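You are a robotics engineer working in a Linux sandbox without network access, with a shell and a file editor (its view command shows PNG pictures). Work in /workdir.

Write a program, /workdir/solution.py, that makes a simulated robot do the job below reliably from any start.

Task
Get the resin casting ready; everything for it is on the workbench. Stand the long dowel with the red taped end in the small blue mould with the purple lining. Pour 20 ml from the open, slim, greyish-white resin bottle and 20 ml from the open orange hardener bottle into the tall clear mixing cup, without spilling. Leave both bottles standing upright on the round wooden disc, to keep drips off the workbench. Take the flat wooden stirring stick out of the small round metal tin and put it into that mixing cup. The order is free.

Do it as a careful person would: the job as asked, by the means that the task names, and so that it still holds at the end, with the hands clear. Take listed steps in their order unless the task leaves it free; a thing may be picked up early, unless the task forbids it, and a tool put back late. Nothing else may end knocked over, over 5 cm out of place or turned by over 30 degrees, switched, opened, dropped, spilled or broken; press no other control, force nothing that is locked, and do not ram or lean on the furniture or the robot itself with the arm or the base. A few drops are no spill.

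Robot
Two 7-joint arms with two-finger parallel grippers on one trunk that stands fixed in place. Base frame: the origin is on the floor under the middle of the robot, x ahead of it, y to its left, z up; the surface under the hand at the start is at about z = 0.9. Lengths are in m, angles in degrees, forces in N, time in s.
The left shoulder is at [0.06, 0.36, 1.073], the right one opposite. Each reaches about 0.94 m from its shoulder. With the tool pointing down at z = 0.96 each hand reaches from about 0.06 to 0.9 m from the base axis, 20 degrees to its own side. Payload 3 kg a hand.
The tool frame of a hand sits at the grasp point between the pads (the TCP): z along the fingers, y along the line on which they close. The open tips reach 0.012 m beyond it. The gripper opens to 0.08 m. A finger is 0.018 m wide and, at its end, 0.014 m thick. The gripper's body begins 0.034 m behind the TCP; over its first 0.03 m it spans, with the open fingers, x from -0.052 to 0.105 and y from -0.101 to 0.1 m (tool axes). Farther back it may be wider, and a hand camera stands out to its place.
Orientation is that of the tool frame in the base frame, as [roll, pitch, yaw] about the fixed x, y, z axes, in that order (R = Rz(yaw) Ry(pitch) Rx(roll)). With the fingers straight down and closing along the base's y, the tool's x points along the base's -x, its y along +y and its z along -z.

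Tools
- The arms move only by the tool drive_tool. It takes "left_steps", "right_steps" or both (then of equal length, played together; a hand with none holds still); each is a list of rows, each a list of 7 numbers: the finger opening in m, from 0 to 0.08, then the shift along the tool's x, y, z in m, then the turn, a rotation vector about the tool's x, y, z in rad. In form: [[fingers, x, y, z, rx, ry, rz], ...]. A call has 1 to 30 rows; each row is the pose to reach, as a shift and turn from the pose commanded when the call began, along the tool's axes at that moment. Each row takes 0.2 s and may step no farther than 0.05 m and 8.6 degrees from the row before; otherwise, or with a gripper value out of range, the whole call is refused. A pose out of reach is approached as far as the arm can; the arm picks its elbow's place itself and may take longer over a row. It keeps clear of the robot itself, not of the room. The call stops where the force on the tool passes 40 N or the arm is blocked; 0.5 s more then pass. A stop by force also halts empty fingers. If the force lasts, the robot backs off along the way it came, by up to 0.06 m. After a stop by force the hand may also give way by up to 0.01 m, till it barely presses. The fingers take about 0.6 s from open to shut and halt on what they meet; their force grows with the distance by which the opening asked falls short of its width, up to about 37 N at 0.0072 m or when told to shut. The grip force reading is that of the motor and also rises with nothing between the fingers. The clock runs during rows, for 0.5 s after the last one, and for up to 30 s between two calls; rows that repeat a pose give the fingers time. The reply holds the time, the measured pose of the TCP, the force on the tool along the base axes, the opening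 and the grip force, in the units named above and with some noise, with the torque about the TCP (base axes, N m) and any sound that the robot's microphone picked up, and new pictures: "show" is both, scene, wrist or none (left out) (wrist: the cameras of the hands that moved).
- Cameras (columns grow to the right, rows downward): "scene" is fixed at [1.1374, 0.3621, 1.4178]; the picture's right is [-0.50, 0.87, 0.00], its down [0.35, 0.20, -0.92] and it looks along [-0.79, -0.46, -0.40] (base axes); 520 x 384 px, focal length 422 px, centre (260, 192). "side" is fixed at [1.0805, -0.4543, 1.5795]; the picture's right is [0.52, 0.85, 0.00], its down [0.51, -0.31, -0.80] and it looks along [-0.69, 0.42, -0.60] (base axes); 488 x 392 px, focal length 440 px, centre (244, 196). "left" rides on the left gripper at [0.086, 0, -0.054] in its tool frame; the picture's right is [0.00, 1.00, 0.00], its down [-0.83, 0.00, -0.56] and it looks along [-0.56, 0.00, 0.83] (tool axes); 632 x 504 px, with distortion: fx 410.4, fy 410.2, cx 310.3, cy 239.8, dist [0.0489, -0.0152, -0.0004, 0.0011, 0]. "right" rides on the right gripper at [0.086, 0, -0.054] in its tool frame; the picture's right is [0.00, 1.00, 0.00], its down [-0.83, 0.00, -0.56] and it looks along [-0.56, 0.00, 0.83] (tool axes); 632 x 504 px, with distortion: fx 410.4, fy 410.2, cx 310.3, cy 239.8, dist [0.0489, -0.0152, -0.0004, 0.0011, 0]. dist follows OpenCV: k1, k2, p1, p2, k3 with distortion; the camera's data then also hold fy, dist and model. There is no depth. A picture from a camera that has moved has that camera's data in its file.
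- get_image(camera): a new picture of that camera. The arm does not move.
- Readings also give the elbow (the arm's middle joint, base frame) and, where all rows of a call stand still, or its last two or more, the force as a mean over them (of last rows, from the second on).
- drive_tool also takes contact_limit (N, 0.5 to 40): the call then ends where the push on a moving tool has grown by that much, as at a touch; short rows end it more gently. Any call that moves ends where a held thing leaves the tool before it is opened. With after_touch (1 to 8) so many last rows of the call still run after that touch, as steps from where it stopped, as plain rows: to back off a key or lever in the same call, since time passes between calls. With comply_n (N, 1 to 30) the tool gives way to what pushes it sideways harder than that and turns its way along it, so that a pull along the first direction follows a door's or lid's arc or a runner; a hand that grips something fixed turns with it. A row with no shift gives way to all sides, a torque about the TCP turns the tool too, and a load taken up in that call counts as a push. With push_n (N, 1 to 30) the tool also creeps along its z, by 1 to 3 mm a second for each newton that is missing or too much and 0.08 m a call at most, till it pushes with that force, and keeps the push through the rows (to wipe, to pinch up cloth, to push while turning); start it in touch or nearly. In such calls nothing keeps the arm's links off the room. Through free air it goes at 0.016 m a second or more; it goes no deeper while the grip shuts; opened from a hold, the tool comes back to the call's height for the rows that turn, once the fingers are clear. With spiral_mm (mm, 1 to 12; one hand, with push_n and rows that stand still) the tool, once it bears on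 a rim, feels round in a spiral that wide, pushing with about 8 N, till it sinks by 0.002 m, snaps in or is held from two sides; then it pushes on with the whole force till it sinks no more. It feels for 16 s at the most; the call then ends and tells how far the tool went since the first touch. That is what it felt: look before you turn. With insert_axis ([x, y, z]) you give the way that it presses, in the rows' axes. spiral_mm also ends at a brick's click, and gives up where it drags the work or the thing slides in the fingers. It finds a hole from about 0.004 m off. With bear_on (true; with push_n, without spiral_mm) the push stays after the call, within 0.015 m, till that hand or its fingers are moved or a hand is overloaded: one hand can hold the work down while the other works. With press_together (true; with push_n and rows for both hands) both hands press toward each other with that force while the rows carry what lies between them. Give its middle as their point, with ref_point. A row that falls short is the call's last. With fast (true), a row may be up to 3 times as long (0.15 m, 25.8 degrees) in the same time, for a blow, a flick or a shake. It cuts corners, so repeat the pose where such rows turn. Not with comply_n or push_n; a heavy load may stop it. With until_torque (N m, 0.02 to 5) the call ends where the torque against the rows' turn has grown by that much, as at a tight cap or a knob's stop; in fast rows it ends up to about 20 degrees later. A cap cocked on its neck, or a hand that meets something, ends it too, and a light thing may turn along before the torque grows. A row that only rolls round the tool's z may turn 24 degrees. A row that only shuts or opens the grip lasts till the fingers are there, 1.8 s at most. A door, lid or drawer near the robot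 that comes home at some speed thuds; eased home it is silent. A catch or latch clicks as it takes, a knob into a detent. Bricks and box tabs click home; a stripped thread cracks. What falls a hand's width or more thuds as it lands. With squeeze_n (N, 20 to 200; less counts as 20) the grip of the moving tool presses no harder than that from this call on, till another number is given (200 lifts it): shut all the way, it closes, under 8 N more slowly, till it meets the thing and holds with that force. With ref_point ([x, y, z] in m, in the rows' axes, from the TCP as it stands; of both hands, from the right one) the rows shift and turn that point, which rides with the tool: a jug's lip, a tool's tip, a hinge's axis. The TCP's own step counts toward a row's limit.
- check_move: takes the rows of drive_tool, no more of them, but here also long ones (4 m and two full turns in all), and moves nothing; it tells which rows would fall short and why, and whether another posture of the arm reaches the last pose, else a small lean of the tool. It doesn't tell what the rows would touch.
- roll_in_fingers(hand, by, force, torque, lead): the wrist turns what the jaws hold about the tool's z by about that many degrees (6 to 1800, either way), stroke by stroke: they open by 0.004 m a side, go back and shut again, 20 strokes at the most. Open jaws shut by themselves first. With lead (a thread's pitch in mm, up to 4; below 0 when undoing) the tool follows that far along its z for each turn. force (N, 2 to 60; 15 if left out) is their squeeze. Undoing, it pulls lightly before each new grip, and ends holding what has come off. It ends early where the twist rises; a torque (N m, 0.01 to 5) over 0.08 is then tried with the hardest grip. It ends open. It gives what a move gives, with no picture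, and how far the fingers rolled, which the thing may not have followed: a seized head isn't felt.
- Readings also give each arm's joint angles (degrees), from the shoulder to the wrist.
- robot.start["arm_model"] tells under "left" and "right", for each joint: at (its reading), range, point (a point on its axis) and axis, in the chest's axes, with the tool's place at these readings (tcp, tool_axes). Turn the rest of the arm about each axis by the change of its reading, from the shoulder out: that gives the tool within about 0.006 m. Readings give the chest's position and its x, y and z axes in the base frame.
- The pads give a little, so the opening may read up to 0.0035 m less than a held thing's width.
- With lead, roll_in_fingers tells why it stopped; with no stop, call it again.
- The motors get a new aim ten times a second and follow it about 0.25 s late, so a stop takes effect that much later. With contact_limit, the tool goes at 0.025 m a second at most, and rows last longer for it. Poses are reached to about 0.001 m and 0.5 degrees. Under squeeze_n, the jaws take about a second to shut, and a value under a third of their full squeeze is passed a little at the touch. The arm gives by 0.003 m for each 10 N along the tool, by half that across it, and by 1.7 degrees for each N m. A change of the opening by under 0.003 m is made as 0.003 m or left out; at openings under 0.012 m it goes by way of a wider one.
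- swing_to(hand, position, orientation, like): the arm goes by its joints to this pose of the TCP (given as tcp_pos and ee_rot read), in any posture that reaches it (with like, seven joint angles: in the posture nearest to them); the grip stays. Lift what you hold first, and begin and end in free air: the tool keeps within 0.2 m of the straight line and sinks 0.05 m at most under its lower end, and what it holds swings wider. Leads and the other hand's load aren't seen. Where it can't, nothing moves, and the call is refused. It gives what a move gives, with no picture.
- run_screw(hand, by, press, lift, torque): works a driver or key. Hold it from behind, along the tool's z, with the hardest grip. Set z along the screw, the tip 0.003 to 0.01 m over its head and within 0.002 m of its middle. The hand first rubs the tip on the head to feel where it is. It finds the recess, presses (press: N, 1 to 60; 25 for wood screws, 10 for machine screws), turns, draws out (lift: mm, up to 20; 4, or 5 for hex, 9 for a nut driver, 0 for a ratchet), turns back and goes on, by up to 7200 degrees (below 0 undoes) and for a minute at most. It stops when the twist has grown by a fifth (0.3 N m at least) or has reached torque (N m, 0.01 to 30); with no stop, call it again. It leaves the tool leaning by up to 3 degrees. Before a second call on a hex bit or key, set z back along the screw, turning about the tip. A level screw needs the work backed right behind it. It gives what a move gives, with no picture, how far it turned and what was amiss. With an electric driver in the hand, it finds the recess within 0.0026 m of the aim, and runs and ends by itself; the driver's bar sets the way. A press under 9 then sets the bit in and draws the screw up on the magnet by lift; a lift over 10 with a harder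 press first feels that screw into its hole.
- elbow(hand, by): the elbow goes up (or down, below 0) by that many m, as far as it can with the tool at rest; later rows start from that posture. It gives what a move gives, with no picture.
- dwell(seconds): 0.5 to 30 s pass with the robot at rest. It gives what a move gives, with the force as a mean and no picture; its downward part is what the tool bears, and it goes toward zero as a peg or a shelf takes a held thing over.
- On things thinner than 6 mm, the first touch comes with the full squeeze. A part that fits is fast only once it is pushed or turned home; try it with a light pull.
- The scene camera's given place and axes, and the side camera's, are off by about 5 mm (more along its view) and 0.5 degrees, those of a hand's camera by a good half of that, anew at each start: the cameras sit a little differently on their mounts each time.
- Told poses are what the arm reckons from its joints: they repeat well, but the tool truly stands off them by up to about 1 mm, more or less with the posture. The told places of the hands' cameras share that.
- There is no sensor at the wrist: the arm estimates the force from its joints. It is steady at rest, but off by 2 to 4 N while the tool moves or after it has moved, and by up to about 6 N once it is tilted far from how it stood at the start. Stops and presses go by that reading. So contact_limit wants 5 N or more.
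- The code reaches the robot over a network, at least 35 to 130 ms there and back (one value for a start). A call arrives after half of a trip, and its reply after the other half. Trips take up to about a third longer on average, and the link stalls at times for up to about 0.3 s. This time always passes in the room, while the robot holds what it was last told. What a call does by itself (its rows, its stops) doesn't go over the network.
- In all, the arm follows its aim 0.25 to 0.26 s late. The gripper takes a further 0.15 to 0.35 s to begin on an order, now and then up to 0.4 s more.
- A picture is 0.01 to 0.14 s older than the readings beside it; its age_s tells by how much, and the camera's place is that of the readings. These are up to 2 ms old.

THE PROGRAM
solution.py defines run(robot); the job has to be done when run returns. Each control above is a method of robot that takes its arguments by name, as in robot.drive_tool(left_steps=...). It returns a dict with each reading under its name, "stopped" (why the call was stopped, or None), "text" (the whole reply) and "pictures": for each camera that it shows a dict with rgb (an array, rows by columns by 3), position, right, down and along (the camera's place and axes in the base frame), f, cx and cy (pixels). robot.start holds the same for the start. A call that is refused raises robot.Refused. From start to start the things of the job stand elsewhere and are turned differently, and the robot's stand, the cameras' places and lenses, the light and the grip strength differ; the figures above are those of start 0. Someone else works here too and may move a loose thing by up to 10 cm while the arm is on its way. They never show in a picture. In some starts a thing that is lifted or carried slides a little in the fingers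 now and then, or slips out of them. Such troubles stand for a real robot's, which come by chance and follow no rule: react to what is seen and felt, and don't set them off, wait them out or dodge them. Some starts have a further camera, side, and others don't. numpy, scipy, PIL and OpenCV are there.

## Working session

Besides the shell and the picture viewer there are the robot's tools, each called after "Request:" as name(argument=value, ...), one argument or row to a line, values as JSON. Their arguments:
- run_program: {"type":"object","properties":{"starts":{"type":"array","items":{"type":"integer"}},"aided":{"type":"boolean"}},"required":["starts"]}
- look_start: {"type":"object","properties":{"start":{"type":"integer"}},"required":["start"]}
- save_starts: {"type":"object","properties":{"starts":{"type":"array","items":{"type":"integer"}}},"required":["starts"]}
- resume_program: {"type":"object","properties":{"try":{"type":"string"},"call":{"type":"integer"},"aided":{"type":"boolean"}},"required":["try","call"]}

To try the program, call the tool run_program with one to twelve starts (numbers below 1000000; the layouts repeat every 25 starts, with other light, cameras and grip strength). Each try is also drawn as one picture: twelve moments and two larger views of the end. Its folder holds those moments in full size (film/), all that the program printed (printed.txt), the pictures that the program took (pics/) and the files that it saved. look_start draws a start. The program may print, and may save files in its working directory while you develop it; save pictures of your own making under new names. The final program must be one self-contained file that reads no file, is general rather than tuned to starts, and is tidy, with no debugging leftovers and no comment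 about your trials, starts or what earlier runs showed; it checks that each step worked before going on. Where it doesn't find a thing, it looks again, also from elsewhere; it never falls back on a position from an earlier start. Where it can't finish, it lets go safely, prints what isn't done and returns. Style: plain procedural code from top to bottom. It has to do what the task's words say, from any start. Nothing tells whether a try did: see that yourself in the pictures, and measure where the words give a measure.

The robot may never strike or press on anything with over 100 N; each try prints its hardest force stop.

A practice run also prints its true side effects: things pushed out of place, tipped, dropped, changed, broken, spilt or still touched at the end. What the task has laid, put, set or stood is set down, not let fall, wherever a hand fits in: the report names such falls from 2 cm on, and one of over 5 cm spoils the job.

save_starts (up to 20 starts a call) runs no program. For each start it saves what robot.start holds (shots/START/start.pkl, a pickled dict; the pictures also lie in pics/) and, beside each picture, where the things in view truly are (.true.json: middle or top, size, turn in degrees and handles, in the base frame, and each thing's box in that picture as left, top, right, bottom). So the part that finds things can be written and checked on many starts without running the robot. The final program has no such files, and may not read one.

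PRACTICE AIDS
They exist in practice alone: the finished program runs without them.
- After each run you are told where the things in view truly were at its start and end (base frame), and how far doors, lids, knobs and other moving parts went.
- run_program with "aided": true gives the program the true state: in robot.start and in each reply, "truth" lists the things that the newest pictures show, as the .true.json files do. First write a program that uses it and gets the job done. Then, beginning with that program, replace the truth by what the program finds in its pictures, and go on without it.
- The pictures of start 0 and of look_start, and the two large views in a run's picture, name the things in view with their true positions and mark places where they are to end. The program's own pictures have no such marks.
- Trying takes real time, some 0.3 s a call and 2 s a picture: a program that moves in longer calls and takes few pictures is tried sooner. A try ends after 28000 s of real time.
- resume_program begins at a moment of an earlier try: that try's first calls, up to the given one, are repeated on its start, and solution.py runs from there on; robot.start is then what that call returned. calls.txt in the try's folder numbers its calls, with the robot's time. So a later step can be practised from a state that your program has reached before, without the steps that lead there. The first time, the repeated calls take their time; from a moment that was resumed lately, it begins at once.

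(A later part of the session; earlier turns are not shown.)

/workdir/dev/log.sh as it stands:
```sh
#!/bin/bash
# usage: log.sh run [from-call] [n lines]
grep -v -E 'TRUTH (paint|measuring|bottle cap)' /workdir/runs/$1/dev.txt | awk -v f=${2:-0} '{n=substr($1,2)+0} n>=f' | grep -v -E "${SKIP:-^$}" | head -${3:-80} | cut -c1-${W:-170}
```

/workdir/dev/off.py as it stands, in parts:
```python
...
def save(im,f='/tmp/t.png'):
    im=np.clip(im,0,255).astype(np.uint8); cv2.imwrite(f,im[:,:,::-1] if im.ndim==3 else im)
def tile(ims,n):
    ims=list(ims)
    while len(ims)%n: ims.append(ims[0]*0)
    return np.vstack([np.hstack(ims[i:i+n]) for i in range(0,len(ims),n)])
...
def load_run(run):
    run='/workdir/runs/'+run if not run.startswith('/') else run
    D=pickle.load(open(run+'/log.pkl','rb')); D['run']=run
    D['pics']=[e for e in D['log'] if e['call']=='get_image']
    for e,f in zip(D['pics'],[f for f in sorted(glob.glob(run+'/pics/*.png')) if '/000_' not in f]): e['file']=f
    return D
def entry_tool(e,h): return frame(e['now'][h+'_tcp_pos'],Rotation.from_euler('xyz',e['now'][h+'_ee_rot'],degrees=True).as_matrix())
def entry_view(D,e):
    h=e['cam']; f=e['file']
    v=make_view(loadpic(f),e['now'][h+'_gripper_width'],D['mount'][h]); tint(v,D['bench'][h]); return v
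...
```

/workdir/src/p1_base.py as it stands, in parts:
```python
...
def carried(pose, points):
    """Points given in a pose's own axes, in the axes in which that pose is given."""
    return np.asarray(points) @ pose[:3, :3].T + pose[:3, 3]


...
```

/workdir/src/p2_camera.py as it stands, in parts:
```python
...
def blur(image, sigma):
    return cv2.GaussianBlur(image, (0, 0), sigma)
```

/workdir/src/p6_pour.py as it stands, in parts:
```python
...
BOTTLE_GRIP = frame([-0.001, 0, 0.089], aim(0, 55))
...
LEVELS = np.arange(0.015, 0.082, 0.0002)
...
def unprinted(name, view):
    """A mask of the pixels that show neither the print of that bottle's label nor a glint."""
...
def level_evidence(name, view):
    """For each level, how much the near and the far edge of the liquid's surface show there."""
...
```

```bash
cd /workdir; cat src/p6*.py
```

```text
# ---------------------------------------------------------------- the bottles

# The tool's pose in a bottle's axes: from behind and above, with the camera underneath, facing the bottle.
BOTTLE_GRIP = frame([-0.001, 0, 0.089], aim(0, 55))
CARRY = BENCH + 0.165
BORE = 0.02
DOSE = 20e-6 / (np.pi * BORE ** 2)
LEVELS = np.arange(0.015, 0.082, 0.0002)

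# A bottle tilted by 82 degrees keeps about this level, and each further degree takes so much off it.
KEPT, KEPT_PER_DEGREE = 0.058, 0.0033


def standing(foot, azimuth):
    return frame(foot, turn(UP, azimuth))


def backed_off(pose):
    """A pose that holds a standing bottle, drawn back till the fingers are clear of it."""
    return shifted(pose, 0.025 * UP - 0.055 * unit(pose[:3, 2] * [1, 1, 0]))


def grab_paths(foot):
    paths = {}
    for azimuth in range(-60, 196, 15):
        grasp = standing(foot, azimuth) @ BOTTLE_GRIP
        far = shifted(grasp, 0.1 * UP - 0.11 * heading(azimuth))
        paths[azimuth] = [raised(far, HOVER), far, backed_off(grasp), grasp, shifted(grasp, (CARRY - foot[2]) * UP)]
    return paths


def pouring(cup, way, tilt):
    """A bottle's pose at some tilt, with its lip over the cup and its body just clear of the rim.

    way gives the azimuth toward which it tilts and how far it is spun about its own axis."""
    azimuth, spin = way
    sin, cos = np.sin(np.radians(tilt)), np.cos(np.radians(tilt))
    neck, length = BOTTLE[-1]
    bulge = BOTTLE[1, 0] - neck
    to_rim = min(length, (CUP_RADIUS - 0.008 + bulge * cos) / max(sin, 0.01))
    lip = cup - 0.008 * heading(azimuth) + (CUP_HEIGHT + 0.021 + bulge * sin + to_rim * max(cos, 0)) * UP
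    axes = turn(UP, azimuth) @ turn([0, 1, 0], tilt)
    return frame(lip - axes @ [neck, 0, length], axes @ turn(UP, spin))


def pour_paths(start, grip, cup):
    paths = {}
    for way in [(azimuth, spin) for azimuth in range(30, 161, 10) for spin in (-35, -20, 0, 25)]:
        poses = [pouring(cup, way, tilt) @ grip for tilt in (0, 15, 30, 60, 98)]
        paths[way] = [start, raised(poses[0], start[2, 3]), *poses]
    return paths


def place_paths(start, grip, disc, alone):
    """Ways to stand a bottle on the disc; the first one goes to the far side, to leave room for the second."""
    paths = {}
    for azimuth in range(0, 196, 15):
        for aside in [0] if alone else range(0, 360, 45):
            down = standing(disc + DISC_HEIGHT * UP + 0.048 * heading(azimuth + aside), azimuth) @ grip
            paths[azimuth, aside] = [start, raised(down, start[2, 3]), down, backed_off(down), raised(backed_off(down), HOVER)]
    return paths


def wall_points(radius, angles, heights):
    """Points of a bottle's wall in its own axes; the angles count from the side that faces the camera."""
    angle, height = np.meshgrid(np.radians(angles), heights)
    return np.stack([-radius * np.cos(angle), radius * np.sin(angle), height], -1)


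def unprinted(name, view):
    """A mask of the pixels that show neither the print of that bottle's label nor a glint."""
    blue = view['log'][..., 2]
    if name == 'resin':
        marked = cv2.morphologyEx(blue, cv2.MORPH_BLACKHAT, np.ones((15, 15))) > 0.15
        marked |= cv2.morphologyEx(blue, cv2.MORPH_TOPHAT, np.ones((1, 41))) > 0.3
    else:
        marked = cv2.morphologyEx(blue, cv2.MORPH_TOPHAT, np.ones((13, 13))) > 0.22
    return 1 - cv2.dilate(marked.astype(np.float32), np.ones((3, 3)))


def rise(view, image, mask, angles, depth):
    """For each level, from -1 to 1: how the image rises across it, along an arc of the liquid's edge."""
    pixels = project(view, wall_points(BORE, angles, LEVELS))
    seen = (sample(mask, pixels) > 0.99).astype(float)
    offsets = np.arange(-60, 61) * (LEVELS[1] - LEVELS[0])
    means, shares = [], []
    for sign in (1, -1):
        band = np.exp(-0.5 * (offsets / depth) ** 2) * (sign * offsets > 0)
        shares.append(ndimage.correlate1d(seen, band / band.sum(), axis=0))
        means.append(ndimage.correlate1d(seen * sample(image, pixels), band / band.sum(), axis=0) / (shares[-1] + 1e-6))
    weight = above(np.minimum(*shares), 0.3, 1)
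    return (np.tanh(means[0] - means[1]) * weight).sum(1) / (weight.sum(1) + 5)


def level_evidence(name, view):
    """For each level, how much the near and the far edge of the liquid's surface show there."""
    red, yellow, light, mask = view['red'], view['yellow'], view['light'], unprinted(name, view)
    near, far = np.linspace(-72, 72, 90), np.linspace(100, 260, 90)
    if name == 'resin':
        edges = [((red - yellow) / 0.03, near, 0.0008), ((light + 2 * red) / 0.06, far, 0.0008)]
    else:
        edges = [((-red - 0.5 * yellow) / 0.13, near, 0.0008), ((yellow - 0.3 * red) / 0.13, far, 0.0008), (-red / 0.5, near, 0.004)]
    return ndimage.gaussian_filter1d(sum(rise(view, image, mask, angles, depth) for image, angles, depth in edges), 2)


def slide(pivot, forward, up, pitch):
    """The pose of a thing after it has shifted, and turned about y through a pivot."""
    spin = turn([0, 1, 0], pitch)
    return frame(pivot + [forward, 0, up] - spin @ pivot, spin)


def slide_between(before, view, level):
    """The pose that a held bottle has slid to between two views given in its axes, or None if it has stayed."""
    heights = np.arange(-0.002, 0.1, 0.001)
    angles = np.degrees(np.arcsin(np.linspace(-0.98, 0.98, 25)))
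    wall = wall_points(BOTTLE[1, 0], angles, heights[np.abs(heights - level + 0.005) > 0.01]).reshape(-1, 3)
    old, new = (np.tanh(np.sqrt(np.square(np.gradient(v['log'], axis=(0, 1))).sum((0, 3))) / 0.1) for v in (before, view))
    best = np.zeros(3)
    for sigma, spans, counts in ((4, (0.006, 0.021, 15), (3, 29, 11)), (2, (0.004, 0.0015, 3), (7, 5, 7)),
                                 (1, (0.001, 0.0005, 0.8), (7, 7, 7))):
        tries = np.vstack([np.zeros(3), variants(best, spans, counts)])
        pattern = sample(blur(old, sigma), project(before, wall))
        found = sample(blur(new, sigma), project(view, [carried(slide(BOTTLE_GRIP[:3, 3], *x), wall) for x in tries]))
        match = unit(found - found.mean(1, keepdims=True)) @ unit(pattern - pattern.mean())
        best = tries[np.argmax(match)]
    return slide(BOTTLE_GRIP[:3, 3], *best) if match.max() > match[0] + 0.08 else None


def bottle_pose(job, hold):
    return tool_pose(job, 'right') @ np.linalg.inv(hold.grip)


def bottle_load(hold):
    """Points on a held bottle and on the fingers, in the tool's axes."""
    return np.vstack([carried(np.linalg.inv(hold.grip), column(np.zeros(3), BOTTLE[1, 0], BOTTLE[-1, 1])), fingers(0.08)])


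def upright(job, hold):
    """The tool's pose that holds the bottle upright at carrying height, where it is."""
    pose = bottle_pose(job, hold)
    return standing(at_height(pose[:3, 3], CARRY), bearing(pose[:3, 1]) - 90) @ hold.grip


def check_hold(job, hold):
    """Look at the held bottle and note any slide; returns whether it slid, and the view of what lies round it."""
    if finger_gap(job, 'right') < 0.03:
        raise Trouble(f'the {hold.name} bottle is not in the hand')
    view = look(job, 'right')
    close = {**view, 'eye': hold.view['eye'], 'axes': hold.view['axes']}
    moved = slide_between(hold.view, close, hold.level)
    if moved is not None:
        back = np.linalg.inv(moved)
        hold.grip, close['eye'], close['axes'] = back @ hold.grip, carried(back, close['eye']), back[:3, :3] @ close['axes']
    #DEV
    note(job, 'hold', None if moved is None else (moved[:3, 3] * 1000).round(1), 'error', dev_held(job, hold.name, bottle_pose(job, hold)))
    #END
    hold.view = close
    hide(view, carried(bottle_pose(job, hold), column(-0.003 * UP, 0.023, 0.1)))
    return moved is not None, view


def read_level(hold, low, high):
    """The level in the held bottle, which lies between low and high, or None where it doesn't show clearly."""
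    evidence = level_evidence(hold.name, hold.view) * (LEVELS > low) * (LEVELS < high)
    level = LEVELS[np.argmax(evidence)]
    rival = evidence[np.abs(LEVELS - level) > 0.0025].max()
    #DEV
    note(None, 'level', round(level * 1000, 1), 'score', round(evidence.max(), 2), 'rival', round(rival, 2))
    #END
    return level if evidence.max() > max(0.25, 1.15 * rival) else None


def take_bottle(job, name, foot, obstacles):
    """Grip a standing bottle; returns the hold, and the path on which to lift it."""
    paths = grab_paths(foot)
    azimuth, joints = choose(job, 'right', paths, obstacles, f'take the {name}', free_start=True, load=fingers(0.08))
    hover, far, near, grasp, lifted = paths[azimuth]
    swing_to(job, 'right', hover, joints)
    for pose in (far, near):
        move(job, 'right', pose)
        #DEV
        dev_tag(job, name + ' near')
        #END
        seen, score = find(name, [look(job, 'right')], around(foot, 0.03), foot[2])
        #DEV
        note(job, 'near', name, round(score, 2), ((seen - foot) * 1000).round(1), dev_error(job, name, seen))
        #END
        if score < 0.35 or apart(seen, foot) > 0.008:
            raise Trouble(f'the {name} bottle is no longer where it was')
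    move(job, 'right', grasp, pace=0.015)
    set_fingers(job, 'right', 0)
    if not 0.036 < finger_gap(job, 'right') < 0.044:
        raise Trouble(f'the fingers did not close round the {name} bottle')
    #DEV
    dev_tag(job, name + ' shut')
    #END
    hold = SimpleNamespace(name=name, grip=BOTTLE_GRIP, view=look(job, 'right'))
    back = np.linalg.inv(bottle_pose(job, hold))
    hold.view['eye'], hold.view['axes'] = carried(back, hold.view['eye']), back[:3, :3] @ hold.view['axes']
    hold.level = LEVELS[np.argmax(level_evidence(name, hold.view))]
    return hold, [grasp, lifted]


def bring_over_cup(job, hold, cup, obstacles):
    """Hold the bottle upright over the cup, placed for pouring; returns the way of pouring."""
    move(job, 'right', upright(job, hold), pace=0.02)
    paths = pour_paths(tool_pose(job, 'right'), hold.grip, cup)
    way, _ = choose(job, 'right', paths, np.vstack([obstacles, column(cup, CUP_RADIUS, CUP_HEIGHT)]),
                    f'pour the {hold.name}', load=bottle_load(hold))
    move(job, 'right', *paths[way][1:3], pace=0.03)
    return way


def dip(job, hold, cup, way, tilt):
    """Tilt the bottle over the cup, let it run and right it again; tells whether it got to that tilt."""
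    tilts = np.r_[np.arange(0, tilt - 9, 7), np.linspace(tilt - 8, tilt, 5)]
    stopped = play(job, 'right', in_steps([tool_pose(job, 'right'), *[pouring(cup, way, t) @ hold.grip for t in tilts]], 0.045, 8.3))
    if not stopped:
        job.now = job.robot.dwell(seconds=5)
    reached = np.degrees(np.arccos(min(bottle_pose(job, hold)[2, 2], 1)))
    #DEV
    note(job, 'dip', round(tilt, 1), round(reached, 1), stopped)
    #END
    move(job, 'right', *[pouring(cup, way, t) @ hold.grip for t in np.linspace(max(reached - 5, 0), 0, 12)], swing=8.3)
    job.now = job.robot.dwell(seconds=1)
    return not stopped and abs(reached - tilt) < 1


def pour(job, hold, cup, obstacles):
    """Pour the dose into the cup in a few dips, each one aimed by how far the level fell in the one before."""
    kept, tilt, way, fall = KEPT, None, None, 0.0
    for _ in range(16):
        way = way or bring_over_cup(job, hold, cup, obstacles)
        #DEV
        dev_tag(job, hold.name + ' level')
        #END
        slid, view = check_hold(job, hold)
        seen, score = find('cup', [view], around(cup, 0.03))
        #DEV
        note(job, 'cup', round(score, 2), dev_error(job, 'cup', seen))
        #END
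        gone = score < SURE['cup']
        if gone:
            move(job, 'right', shifted(upright(job, hold), 0.08 * UP), pace=0.02)
            seen, _ = watch(job, 'left', 'cup', cup)
        if gone or slid or apart(seen, cup) > 0.006:
            cup, way = seen, None
            if slid:
                kept, tilt = kept - 0.003, None
            continue
        level = read_level(hold, hold.level - fall - 0.003, hold.level + 0.003)
        if level is None:
            way, fall = None, fall + 0.01
            continue
        if tilt is not None:
            fell = hold.level - level
            kept = level - (0.13 * fell if fell > 0.0005 else -0.0015) + KEPT_PER_DEGREE * (tilt - 82)
        hold.level = level
        rest = level - job.goal.setdefault(hold.name, level - DOSE)
        if rest < 0.0006:
            job.poured[hold.name] = 20 * (1 - rest / DOSE)
            return
        fall = min(rest, 0.007) if tilt is None else rest if rest < 0.004 else 0.75 * rest
        tilt = 82 + (kept - level + 1.13 * fall) / KEPT_PER_DEGREE
        fall += 0.01
        if tilt > 98:
            break
        if not dip(job, hold, cup, way, tilt):
            tilt, way = None, None
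    raise Trouble(f'the {hold.name} could not be measured out')


def stand_on_disc(job, hold, disc, obstacles, alone):
    """Set the held bottle down on the disc and draw the hand back."""
    for _ in range(4):
        move(job, 'right', upright(job, hold), pace=0.02)
        paths = place_paths(tool_pose(job, 'right'), hold.grip, disc, alone)
        key, _ = choose(job, 'right', paths, obstacles, f'stand the {hold.name} on the disc', load=bottle_load(hold))
        _, over, down, back, clear = paths[key]
        move(job, 'right', over, shifted(down, 0.035 * UP), pace=0.03)
        #DEV
        dev_tag(job, hold.name + ' over disc')
        #END
        slid, view = check_hold(job, hold)
        score = find_ring('disc', [view], around(disc, 0.005), 0.2)[1]
        #DEV
        note(job, 'disc', round(score, 2), dev_error(job, 'disc', disc))
        #END
        if score < 0.25:
            move(job, 'right', shifted(over, 0.08 * UP), pace=0.02)
            seen, _ = watch(job, 'left', 'disc', disc)
            if apart(seen, disc) > 0.015:
                disc = seen
                continue
            move(job, 'right', shifted(down, 0.035 * UP), pace=0.03)
        if not slid and touch(job, 'right', shifted(down, -0.008 * UP)):
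            set_fingers(job, 'right', 0.08)
            move(job, 'right', backed_off(tool_pose(job, 'right')), pace=0.015)
            move(job, 'right', clear)
            return
    raise Trouble(f'the {hold.name} bottle found no footing on the disc')


def on_disc(job, name):
    """The foot of a bottle if it stands upright on the disc, else None."""
    disc = locate(job, 'disc')
    foot, score = find(name, job.views, around(disc, DISC_RADIUS), BENCH + DISC_HEIGHT)
    #DEV
    note(job, 'on disc', name, round(score, 2), round(apart(foot, disc), 3))
    #END
    return foot if score > SURE[name] and apart(foot, disc) < DISC_RADIUS - BOTTLE[1, 0] else None


def bottle_done(job, name):
    return name in job.poured and on_disc(job, name) is not None


def do_bottle(job, name):
    """Pour the dose from a bottle, unless that is done, and stand the bottle on the disc."""
    cup, disc, foot = locate(job, 'cup'), locate(job, 'disc'), on_disc(job, name)
    foot = locate(job, name) if foot is None else foot
    clutter = np.vstack([without(job.clutter, foot, 0.045), job.dowel])
    with_cup = np.vstack([clutter, column(cup, CUP_RADIUS, CUP_HEIGHT)])
    hold, lift = take_bottle(job, name, foot, with_cup)
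    try:
        move(job, 'right', lift[1], pace=0.02)
        if name not in job.poured:
            pour(job, hold, cup, clutter)
        stand_on_disc(job, hold, disc, with_cup, len(job.poured) < 2)
    except Trouble:
        if job.opening['right'] == 0 and finger_gap(job, 'right') > 0.03:
            move(job, 'right', upright(job, hold), pace=0.02)
            put_back(job, 'right', [pose @ np.linalg.inv(BOTTLE_GRIP) @ hold.grip for pose in lift])
        raise
```

```bash
cd /workdir; cat src/p7*.py
```

```text
# ---------------------------------------------------------------- the stick and the dowel

def leaning(foot, azimuth, lean):
    """A rod's pose: its z runs up the rod, which leans toward azimuth, and its x points out of its upper side."""
    return frame(foot, turn(UP, azimuth) @ turn([0, 1, 0], lean) @ turn(UP, 180))


def rod_pose(foot, way):
    return leaning(foot, bearing(way), np.degrees(np.arccos(unit(way)[2])))


def along(pose, distance):
    return shifted(pose, distance * pose[:3, 2])


def rod_points(pose, length):
    return np.linspace(pose[:3, 3], along(pose, length)[:3, 3], int(length / 0.008))


def rod_grip(name, view, tool, grip):
    """The tool's pose in a held rod's axes, as the other hand's view shows it, and how sure that is."""
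    nominal, best = np.linalg.inv(grip), np.zeros(3)
    for spans, counts in (((0.012, 0.024, 30), (7, 13, 61)), ((0.003, 0.003, 1.5), (5, 7, 7))):
        tries = variants(best, spans, counts)
        if abs(nominal[0, 2]) > 0.7:
            tries[:, :2] = tries[:, 1::-1]
        rods = np.array([tool @ slide(np.zeros(3), *x) @ nominal for x in tries])
        feet, ways = rods[:, :3, 3], rods[:, :3, 2]
        if name == 'stick':
            score = stick_fit([view], feet + STICK_LENGTH * ways, -ways, tool[:3, 1])
        else:
            score = np.mean(dowel_fit([view], feet, feet + DOWEL_LENGTH * ways), 0)
        k = np.argmax(score - 0.03 * np.linalg.norm(tries / (0.02, 0.02, 20), axis=1))
        best = variants(best, spans, counts)[k]
    return np.linalg.inv(rods[k]) @ tool, float(score[k])


def bring_rod(job, hand, name, grip, holder, place_paths, obstacles):
    """Carry a rod to just above its holder, while the other hand checks both; returns the rest of the way."""
    place = locate(job, holder)
    for _ in range(4):
        paths = place_paths(grip, place)
        wall = column(place, *RINGS[holder][1])
        key, joints = choose(job, hand, paths, np.vstack([obstacles, wall]), f'put the {name} into the {holder}', True, fingers(0.015))
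        high, over, *rest = paths[key]
        swing_to(job, hand, high, joints)
        move(job, hand, over, pace=0.025)
        #DEV
        dev_tag(job, name + ' over'); job.robot.grip = grip; look(job, hand)
        #END
        seen, view = watch(job, other(hand), holder, place, over[:3, 1])
        held, score = rod_grip(name, view, tool_pose(job, hand), grip)
        slid = np.linalg.norm(np.linalg.inv(held)[:3, 3] - np.linalg.inv(grip)[:3, 3])
        #DEV
        note(job, 'rod', name, 'score', round(score, 2), 'slid', round(slid, 4), 'error', dev_rod(job, name, over @ np.linalg.inv(grip)), dev_rod(job, name, over @ np.linalg.inv(held)))
        #END
        if score < 0.2:
            raise Trouble(f'the {name} is not in the hand')
        if slid < 0.006 and apart(seen, place) < 0.006:
            return over, *rest
        grip, place = held, seen
        move(job, hand, high)
    raise Trouble(f'the {name} could not be lined up with the {holder}')


def stick_grab_paths(stick):
    """The fingers come down the stick's line and take its upper end by the flat faces."""
    paths = {}
    for flip in (0, 180):
        grasp = stick @ frame([0, 0, STICK_LENGTH - 0.007], turn(UP, 90 + flip) @ aim(0, 90))
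        out = along(grasp, -0.085)
        paths[flip] = [raised(out, SURVEY_HEIGHT), out, grasp]
    return paths


def stick_place_paths(grip, cup):
    paths = {}
    for key in [(azimuth, lean, spin) for azimuth in range(0, 360, 30) for lean in (15, 22) for spin in range(0, 360, 45)]:
        azimuth, lean, spin = key
        stick = leaning(cup - 0.014 * heading(azimuth) + 0.004 * UP, azimuth, lean) @ frame([0, 0, 0], turn(UP, spin))
        over = shifted(along(stick, 0.075), 0.04 * UP) @ grip
        paths[key] = [raised(over, SURVEY_HEIGHT), over, along(stick, 0.075) @ grip, along(stick, 0.02) @ grip, stick @ grip]
    return paths


def stick_done(job):
    #DEV
    note(job, 'stick in cup', round(find_stick(job.views, locate(job, 'cup'), CUP_RADIUS, CUP_HEIGHT)[2], 2))
    #END
    return 'stick' in job.released and find_stick(job.views, locate(job, 'cup'), CUP_RADIUS, CUP_HEIGHT)[2] > SURE['stick']


def do_stick(job):
    """Take the stick out of the tin and stand it in the cup."""
    tin = locate(job, 'tin')
    foot, way, score = find_stick(job.views, tin, TIN_RADIUS, TIN_HEIGHT)
    stick = rod_pose(foot, way)
    #DEV
    note(job, 'stick', round(score, 2), dev_rod(job, 'stick', stick))
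    #END
    if score < SURE['stick']:
        raise Trouble('the stick is not in the tin')
    obstacles = np.vstack([without(job.clutter, tin, 0.06), column(tin, TIN_RADIUS, TIN_HEIGHT), job.dowel])
    paths = stick_grab_paths(stick)
    flip, joints = choose(job, 'left', paths, obstacles, 'take the stick', free_start=True)
    high, out, grasp = paths[flip]
    job.opening['left'] = 0.03
    swing_to(job, 'left', high, joints)
    move(job, 'left', out)
    #DEV
    dev_tag(job, 'stick near')
    #END
    seen, score = find('tin', [look(job, 'left')], around(tin, 0.03))
    #DEV
    note(job, 'near tin', round(score, 2), ((seen - tin) * 1000).round(1), dev_error(job, 'tin', seen))
    #END
    if score < 0.15 or apart(seen, tin) > 0.006:
        raise Trouble('the tin is no longer where it was')
    move(job, 'left', grasp, pace=0.012)
    set_fingers(job, 'left', 0)
    #DEV
    dev_tag(job, 'stick shut'); look(job, 'left')
    #END
    move(job, 'left', out, pace=0.012)
    move(job, 'left', high, pace=0.025)
    try:
        over, *inward, down = bring_rod(job, 'left', 'stick', np.linalg.inv(stick) @ grasp, 'cup', stick_place_paths, obstacles)
        move(job, 'left', *inward, pace=0.012)
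    except Trouble:
        move(job, 'left', raised(tool_pose(job, 'left'), SURVEY_HEIGHT))
        swing_to(job, 'left', high, joints)
        put_back(job, 'left', [grasp, out])
        raise
    touch(job, 'left', down)
    set_fingers(job, 'left', 0.015)
    job.released.add('stick')
    move(job, 'left', along(tool_pose(job, 'left'), -0.06), pace=0.012)


def dowel_grip(spot, tilt, flip):
    """The tool's pose in the axes of the lying dowel, with the finger tips just above the bench top."""
    axes = turn([0, 1, 0], tilt - 90) @ turn(UP, flip)
    tips = 0.009 * abs(np.sin(np.radians(tilt))) + 0.001 - DOWEL_RADIUS
    return frame(np.array([tips, 0, spot]) - 0.012 * axes[:, 2], axes)


def dowel_grab_paths(dowel):
    paths = {}
    for key in [(spot, tilt, flip) for spot in np.arange(0.02, 0.231, 0.015) for tilt in (-28, -15, 0, 15, 28) for flip in (0, 180)]:
        grasp = dowel @ dowel_grip(*key)
        paths[key] = [raised(grasp, SURVEY_HEIGHT), shifted(grasp, 0.07 * UP), grasp]
    return paths


def dowel_place_paths(grip, mould):
    """The dowel goes into the mould taped end first and is leant toward the rim before it is let go."""
    paths = {}
    for azimuth in range(-180, 180, 15):
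        inside = leaning(mould - 0.006 * heading(azimuth) + 0.018 * UP, azimuth, 16)
        leant = leaning(mould - 0.011 * heading(azimuth) + 0.018 * UP, azimuth, 30) @ grip
        over, away = along(inside, 0.06) @ grip, along(leant, -0.06)
        paths[azimuth] = [shifted(over, 0.15 * UP), over, inside @ grip, leant, away, shifted(away, 0.15 * UP)]
    return paths


def dowel_lay_paths(start, grip, obstacles):
    """Ways to lay the held dowel down where it has the most room round it."""
    tree = cKDTree(obstacles[:, :2])
    lying = {(x, y, azimuth): leaning([x, y, BENCH + DOWEL_RADIUS] - 0.5 * DOWEL_LENGTH * heading(azimuth), azimuth, 90)
             for x, y, azimuth in variants((0.58, 0.2, 165), (0.15, 0.3, 165), (7, 13, 12))}
    roomy = sorted(lying, key=lambda key: -tree.query(rod_points(lying[key], DOWEL_LENGTH)[:, :2])[0].min())[:80]
    return {key: [start, raised(lying[key] @ grip, start[2, 3]), lying[key] @ grip] for key in roomy}


def plan_dowel(job, dowel, mould, obstacles):
    """The hand, grip and posture for taking the dowel, and whether that grip also serves to stand it in the mould."""
    paths = dowel_grab_paths(dowel)
    grabs = {hand: options(job, hand, paths, obstacles, True, fingers(0.03)) for hand in HANDS}
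    direct = []
    for hand in HANDS:
        for key in list(dict.fromkeys(key for _, key, _ in grabs[hand] if key[0] > 0.075))[:6]:
            places = options(job, hand, dowel_place_paths(dowel_grip(*key), mould), obstacles, True, fingers(0.015))
            direct += [(min(merit, places[0][0]), (hand, key), joints) for merit, k, joints in grabs[hand] if places and k == key]
    found = direct or [(merit, (hand, key), joints) for hand in HANDS for merit, key, joints in grabs[hand]]
    (hand, key), joints = best_untried(job, sorted(found, key=lambda option: -option[0]), 'take the dowel')
    return hand, dowel_grip(*key), paths[key], joints, bool(direct)


def dowel_done(job):
    job.dowel = NOTHING
    if 'dowel' in job.released:
        tip, end, score = find_standing_dowel(job.views, locate(job, 'mould'))
        #DEV
        note(job, 'dowel in mould', round(score, 2), dev_rod(job, 'dowel', rod_pose(tip, end - tip)))
        #END
        if score > SURE['dowel']:
            job.dowel = np.linspace(tip, end, 30)
    return len(job.dowel) > 0


def do_dowel(job):
    """Stand the dowel in the mould or, if it can't be gripped for that where it lies, lay it in a free place."""
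    mould = locate(job, 'mould')
    tip, end, score = find_dowel(job.views)
    if score < SURE['dowel']:
        raise Trouble('the dowel is not to be found')
    dowel = rod_pose(tip, end - tip)
    obstacles = np.vstack([job.clutter, column(locate(job, 'cup'), CUP_RADIUS, CUP_HEIGHT + 0.01)])
    #DEV
    note(job, 'dowel', round(score, 2), dev_rod(job, 'dowel', dowel))
    #END
    hand, grip, (high, near, grasp), joints, direct = plan_dowel(job, dowel, mould, obstacles)
    job.opening[hand] = 0.03
    swing_to(job, hand, high, joints)
    move(job, hand, near)
    #DEV
    dev_tag(job, 'dowel near'); look(job, hand)
    #END
    move(job, hand, shifted(grasp, 0.016 * UP), pace=0.015)
    touch(job, hand, shifted(grasp, -0.003 * UP))
    move(job, hand, shifted(tool_pose(job, hand), 0.001 * UP))
    set_fingers(job, hand, 0)
    #DEV
    dev_tag(job, 'dowel shut'); look(job, hand); note(job, 'gap', finger_gap(job, hand))
    #END
    if not 0.002 < finger_gap(job, hand) < 0.01:
        raise Trouble('the fingers did not close on the dowel')
    move(job, hand, near, pace=0.012)
    move(job, hand, high, pace=0.025)
    try:
        if not direct:
            paths = dowel_lay_paths(high, grip, np.vstack([obstacles, circle(mould, 0.12), circle(locate(job, 'disc'), DISC_RADIUS)]))
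            load = rod_points(np.linalg.inv(grip), DOWEL_LENGTH)
            put_back(job, hand, paths[choose(job, hand, paths, obstacles, 'lay the dowel down', load=load)[0]][:0:-1])
            return
        over, inside, leant, away, clear = bring_rod(job, hand, 'dowel', grip, 'mould', dowel_place_paths, without(obstacles, mould, 0.05))
    except Trouble:
        move(job, hand, raised(tool_pose(job, hand), max(SURVEY_HEIGHT, tool_pose(job, hand)[2, 3] + 0.15)))
        swing_to(job, hand, high, joints)
        put_back(job, hand, [grasp, near])
        raise
    touch(job, hand, shifted(inside, -0.006 * UP))
    #DEV
    dev_tag(job, 'dowel in'); _, v = watch(job, other(hand), 'mould', mould, over[:3, 1]); note(job, 'in', dev_truth(job, 'dowel'), dev_truth(job, 'mould'))
    #END
    set_fingers(job, hand, 0.03)
    job.released.add('dowel')
    move(job, hand, along(tool_pose(job, hand), -0.06), pace=0.012)
    move(job, hand, shifted(tool_pose(job, hand), 0.15 * UP))
```

```bash
cd /workdir; W=150 SKIP='TRUTH|touch' dev/log.sh 010_start3 0 110
```

```text
[19 27s] calib 972 658 0.00048 [ 1.5  2.2  0.1 -2.   2.6 -3.5]
[36 51s] calib 1245 792 0.00058 [ 1.6  2.8 -2.   2.4  3.6  2.6]
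[36 51s] locate cup [ 0.7165 -0.1205  0.9   ] 1.23 [-0.5 -0.5]
[36 51s] stick in cup 0.54
[36 51s] locate disc [ 0.373  -0.4185  0.9   ] 0.82 [-0.   0.5]
[36 51s] on disc resin 0.07 0.11
[36 51s] locate resin [ 0.4893 -0.224   0.9   ] 0.82 [ 0.3 -1. ]
[36 51s] choose take the resin 49 [(0.79, 165), (0.78, 165)]
[39 66s] near resin 1.0 [-1.   0.7  0. ] [-0.7 -0.3]
[41 68s] near resin 0.99 [-1.   0.3  0. ] [-0.7 -0.7]
[46 75s] choose pour the resin 22 [(0.33, [120, -20]), (0.32, [110, -20])]
[48 79s] hold [ 2.6  0.  -0.8] error [0.6 0.6 0.3]
[48 79s] cup 0.89 [0. 0.]
[49 81s] choose pour the resin 22 [(0.33, [120, -20]), (0.33, [100, -35])]
[51 84s] hold None error [0.3 0.2 0.8]
[51 84s] cup 0.88 [-0.5 -0.5]
[51 84s] level 23.4 score 0.24 rival 0.01
[52 86s] choose pour the resin 22 [(0.33, [100, -35]), (0.33, [110, -35])]
[54 89s] hold None error [0.3 0.4 0.2]
[54 89s] cup 0.92 [-0.5 -0.5]
[54 89s] level 23.4 score 0.25 rival 0.04
[56 99s] dip 94.0 94.0 None
[59 104s] hold None error [-0.3 -0.4  0.5]
[59 104s] cup 0.94 [-0.5 -0.5]
[59 104s] level 22.8 score 0.68 rival 0.1
[61 114s] dip 97.9 97.6 None
[64 121s] hold None error [-0.6  0.4  0.7]
[64 121s] cup 0.92 [-0.5 -0.5]
[64 121s] level 15.4 score 0.09 rival 0.06
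[65 123s] choose pour the resin 22 [(0.33, [100, -35]), (0.33, [110, -35])]
[67 126s] hold None error [0.3 0.2 0.4]
[67 126s] cup 0.93 [-0.5 -0.5]
[67 126s] level 16.6 score 0.14 rival 0.05
[68 127s] choose pour the resin 22 [(0.33, [100, -35]), (0.33, [110, -35])]
[70 130s] hold None error [-0.5  0.4  0.2]
[70 130s] cup 0.95 [-0.5 -0.5]
[70 130s] level 17.2 score 0.18 rival 0.02
[71 132s] choose pour the resin 22 [(0.33, [100, -35]), (0.33, [110, -35])]
[73 135s] hold None error [-0.1 -0.3  0.4]
[73 135s] cup 0.84 [-0.5 -0.5]
[73 135s] level 15.8 score 0.13 rival 0.09
[74 137s] choose pour the resin 22 [(0.33, [100, -35]), (0.33, [110, -35])]
[76 141s] hold None error [-0.   0.7 -0.1]
[76 141s] cup 0.93 [-0.5 -0.5]
[76 141s] level 16.8 score 0.26 rival 0.07
[80 154s] Setback in pouring 20 ml of resin and standing its bottle on the disc: the resin could not be measured out
[118 203s] locate cup [ 0.717 -0.121  0.9  ] 1.19 [ 0. -1.]
[118 203s] stick in cup 0.51
[118 203s] locate disc [ 0.374 -0.419  0.9  ] 0.85 [1. 0.]
[118 203s] on disc resin 0.06 0.107
[118 203s] locate resin [ 0.4903 -0.225   0.9   ] 0.8 [ 0.3 -1. ]
[118 203s] choose take the resin 49 [(0.74, 180), (0.74, 180)]
[121 211s] near resin 1.0 [-0.7  0.3  0. ] [-0.3 -0.7]
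[123 212s] near resin 0.86 [2. 0. 0.] [ 2.3 -1. ]
[128 219s] choose pour the resin 22 [(0.33, [120, -20]), (0.32, [110, -20])]
[130 226s] hold None error [0.4 0.4 0.2]
[130 226s] cup 0.9 [-0.5 -0.5]
[130 226s] level 15.6 score 0.31 rival 0.0
[132 236s] dip 97.2 97.0 None
[135 243s] hold None error [ 0.6 -0.2  0.1]
[135 243s] cup 0.89 [-0.5 -0.5]
[135 243s] level 15.6 score 0.26 rival 0.03
[138 255s] Setback in pouring 20 ml of resin and standing its bottle on the disc: the resin could not be measured out
[176 305s] locate cup [ 0.7175 -0.1205  0.9   ] 1.22 [ 0.5 -0.5]
[176 305s] stick in cup 0.56
[176 305s] locate disc [ 0.3735 -0.4195  0.9   ] 0.81 [ 0.5 -0.5]
[176 305s] on disc resin 0.06 0.141
[176 305s] locate resin [ 0.491 -0.225  0.9  ] 0.81 [ 0. -1.]
[176 305s] choose take the resin 49 [(0.77, 150), (0.77, 150)]
[179 312s] near resin 1.0 [-0.7  0.   0. ] [-0.7 -1. ]
[181 314s] near resin 0.93 [-1.3  0.3  0. ] [-1.3 -0.7]
[186 321s] choose pour the resin 22 [(0.32, [120, -20]), (0.32, [90, -20])]
[188 326s] hold None error [0.8 0.2 0.2]
[188 326s] cup 0.9 [0. 0.]
[188 326s] level 16.0 score 0.21 rival 0.0
[189 328s] choose pour the resin 23 [(0.33, [120, -20]), (0.32, [110, -20])]
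[191 330s] hold None error [0.4 0.2 0.1]
[191 330s] cup 0.94 [0. 0.]
[191 330s] level 15.8 score 0.32 rival -0.0
[193 340s] dip 97.2 97.1 None
[196 347s] hold None error [0.7 0.4 1.1]
[196 347s] cup 0.93 [0. 0.]
[196 347s] level 15.8 score 0.32 rival -0.0
[200 360s] Setback in pouring 20 ml of resin and standing its bottle on the disc: the resin could not be measured out
[238 410s] locate cup [ 0.717 -0.121  0.9  ] 1.15 [ 0. -1.]
[238 410s] stick in cup 0.51
[238 410s] locate disc [ 0.373  -0.4185  0.9   ] 0.84 [-0.   0.5]
[238 410s] on disc hardener 0.02 0.128
[238 410s] locate hardener [ 0.603  -0.3717  0.9   ] 0.86 [0.  0.3]
[238 410s] choose take the hardener 30 [(0.58, 60), (0.58, 60)]
[241 417s] near hardener 0.89 [0.3 0.7 0. ] [0.3 1. ]
[243 419s] near hardener 0.92 [-0.3 -0.   0. ] [-0.3  0.3]
[248 426s] choose pour the hardener 22 [(0.33, [120, -20]), (0.32, [110, -20])]
[250 430s] hold None error [-0.3  0.2 -0.1]
[250 430s] cup 0.95 [-0.5 -0.5]
[250 430s] level 63.4 score 1.74 rival 0.22
[252 440s] dip 82.8 82.8 None
[255 445s] hold None error [-0.1  0.7  0.4]
[255 445s] cup 0.89 [-0.5 -0.5]
[255 445s] level 57.8 score 1.49 rival 0.24
[257 455s] dip 85.2 85.1 None
[260 460s] hold None error [-0.4  0.5 -0.1]
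[260 460s] cup 0.89 [-0.5 -0.5]
[260 460s] level 50.6 score 1.49 rival 0.25
[262 470s] dip 86.0 85.7 None
[265 474s] hold None error [-0.1  0.2 -0.3]
[265 474s] cup 0.91 [-0.5 -0.5]
[265 474s] level 48.8 score 1.47 rival 0.28
[267 484s] dip 86.4 86.2 None
[270 489s] hold None error [-0.3 -0.2 -0.5]
```

```bash
cd /workdir; cat > /tmp/a.py <<'E'
exec(open('/workdir/dev/off.py').read())
D=load_run('010_start3')
P=[e for e in D['pics'] if e['tag'].startswith('resin') and e['n']<60]
for e in P: print(e['n'],e['tag'],e['cam'],e['file'])
ims=[cv2.imread(e['file'])[:,:,::-1] for e in P if e['tag'] in('resin shut','resin level')][:4]
save(tile(ims,2))
for e in P:
    if e['tag'] in('resin shut','resin level'):
        v=entry_view(D,e); back=np.linalg.inv(entry_tool(e,'right')@np.linalg.inv(BOTTLE_GRIP))
        v['eye'],v['axes']=carried(back,v['eye']),back[:3,:3]@v['axes']
        ev=level_evidence('resin',v)
        from scipy.signal import find_peaks
        pk=find_peaks(ev,distance=10)[0]; pk=pk[np.argsort(-ev[pk])][:4]
        print(e['n'],[(round(LEVELS[k]*1000,1),round(ev[k],2)) for k in pk])
E
python3 /tmp/a.py
```

```text
39 resin near right /workdir/runs/010_start3/pics/048_right.png
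41 resin near right /workdir/runs/010_start3/pics/050_right.png
44 resin shut right /workdir/runs/010_start3/pics/054_right.png
48 resin level right /workdir/runs/010_start3/pics/059_right.png
51 resin level right /workdir/runs/010_start3/pics/063_right.png
54 resin level right /workdir/runs/010_start3/pics/066_right.png
59 resin level right /workdir/runs/010_start3/pics/073_right.png
44 [(np.float64(24.6), np.float64(0.21)), (np.float64(54.0), np.float64(0.12)), (np.float64(65.4), np.float64(0.11)), (np.float64(59.6), np.float64(0.09))]
48 [(np.float64(24.4), np.float64(0.21)), (np.float64(26.4), np.float64(0.07)), (np.float64(80.2), np.float64(0.07)), (np.float64(55.2), np.float64(0.05))]
51 [(np.float64(71.4), np.float64(0.68)), (np.float64(24.4), np.float64(0.28)), (np.float64(59.4), np.float64(0.15)), (np.float64(65.6), np.float64(0.14))]
54 [(np.float64(70.8), np.float64(0.52)), (np.float64(68.4), np.float64(0.44)), (np.float64(24.8), np.float64(0.19)), (np.float64(65.6), np.float64(0.16))]
59 [(np.float64(23.4), np.float64(0.66)), (np.float64(29.6), np.float64(0.16)), (np.float64(31.6), np.float64(0.1)), (np.float64(80.2), np.float64(0.1))]
```

View /tmp/t.png

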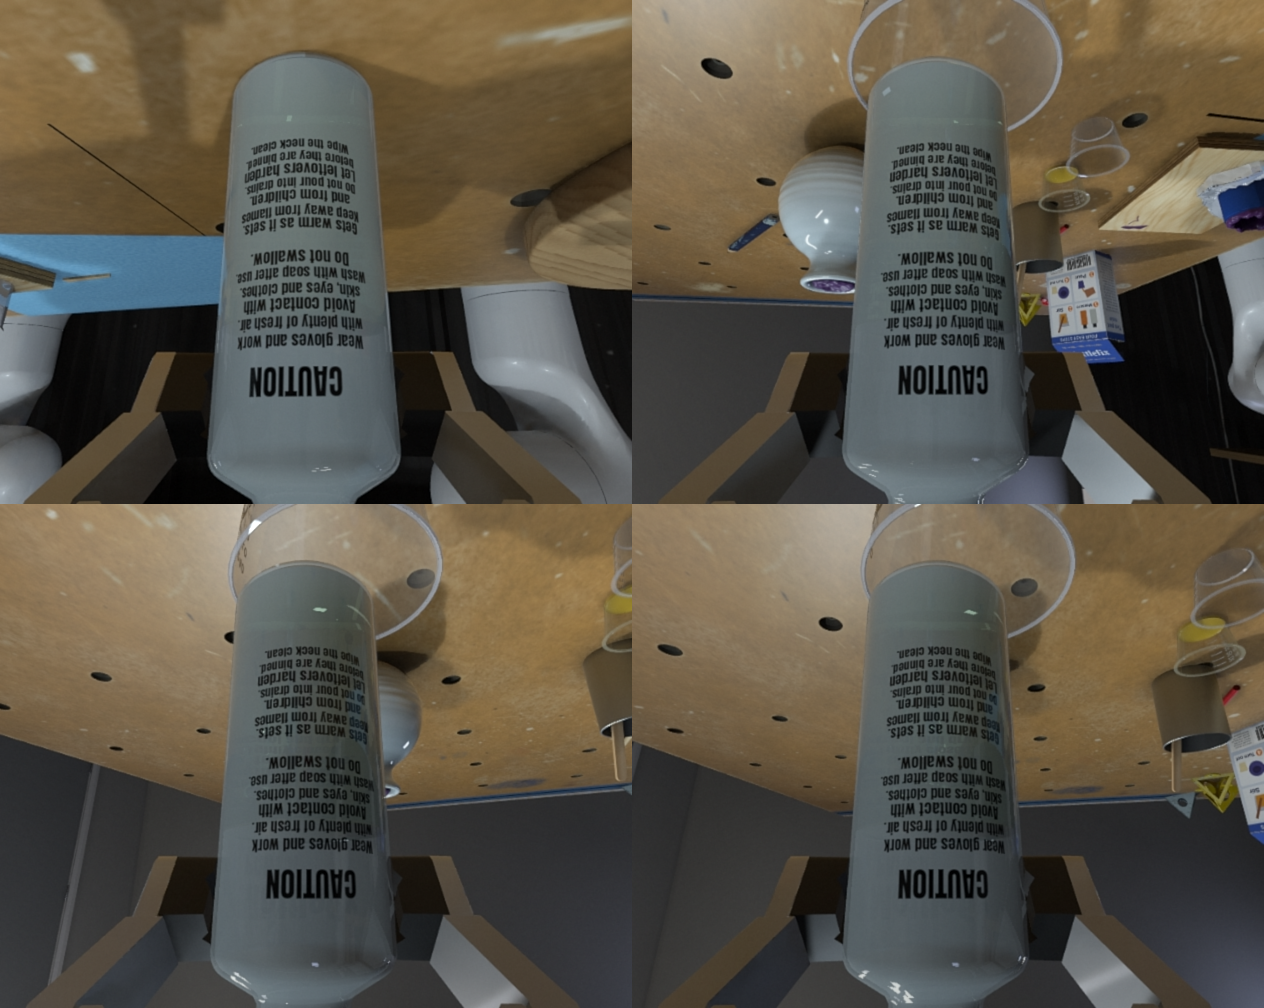

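```bash
cd /workdir; cat > /tmp/a.py <<'E'
exec(open('/workdir/dev/off.py').read())
D=load_run('010_start3')
P=[e for e in D['pics'] if e['tag'] in('resin shut','resin level')][:7]
r1=[];r2=[];r3=[]
for e in P:
    v=entry_view(D,e); s=(slice(30,480),slice(200,410))
    m=unprinted('resin',v)
    def nb(x,sg=2.5): return blur(x*m,sg)/(blur(m,sg)+1e-3)
    g=nb(v['yellow']-v['red'])[s]; g=128+(g-np.median(g[100:350,50:150]))*2000
    l=nb(v['light'])[s]; l=128+(l-np.median(l[100:350,50:150]))*400
    r1.append(v['rgb'][s]*1.3); r2.append(np.dstack([g]*3)); r3.append(np.dstack([l]*3))
save(np.vstack([np.hstack(r) for r in (r1,r2,r3)]))
E
python3 /tmp/a.py
```

```text
(no output)
```

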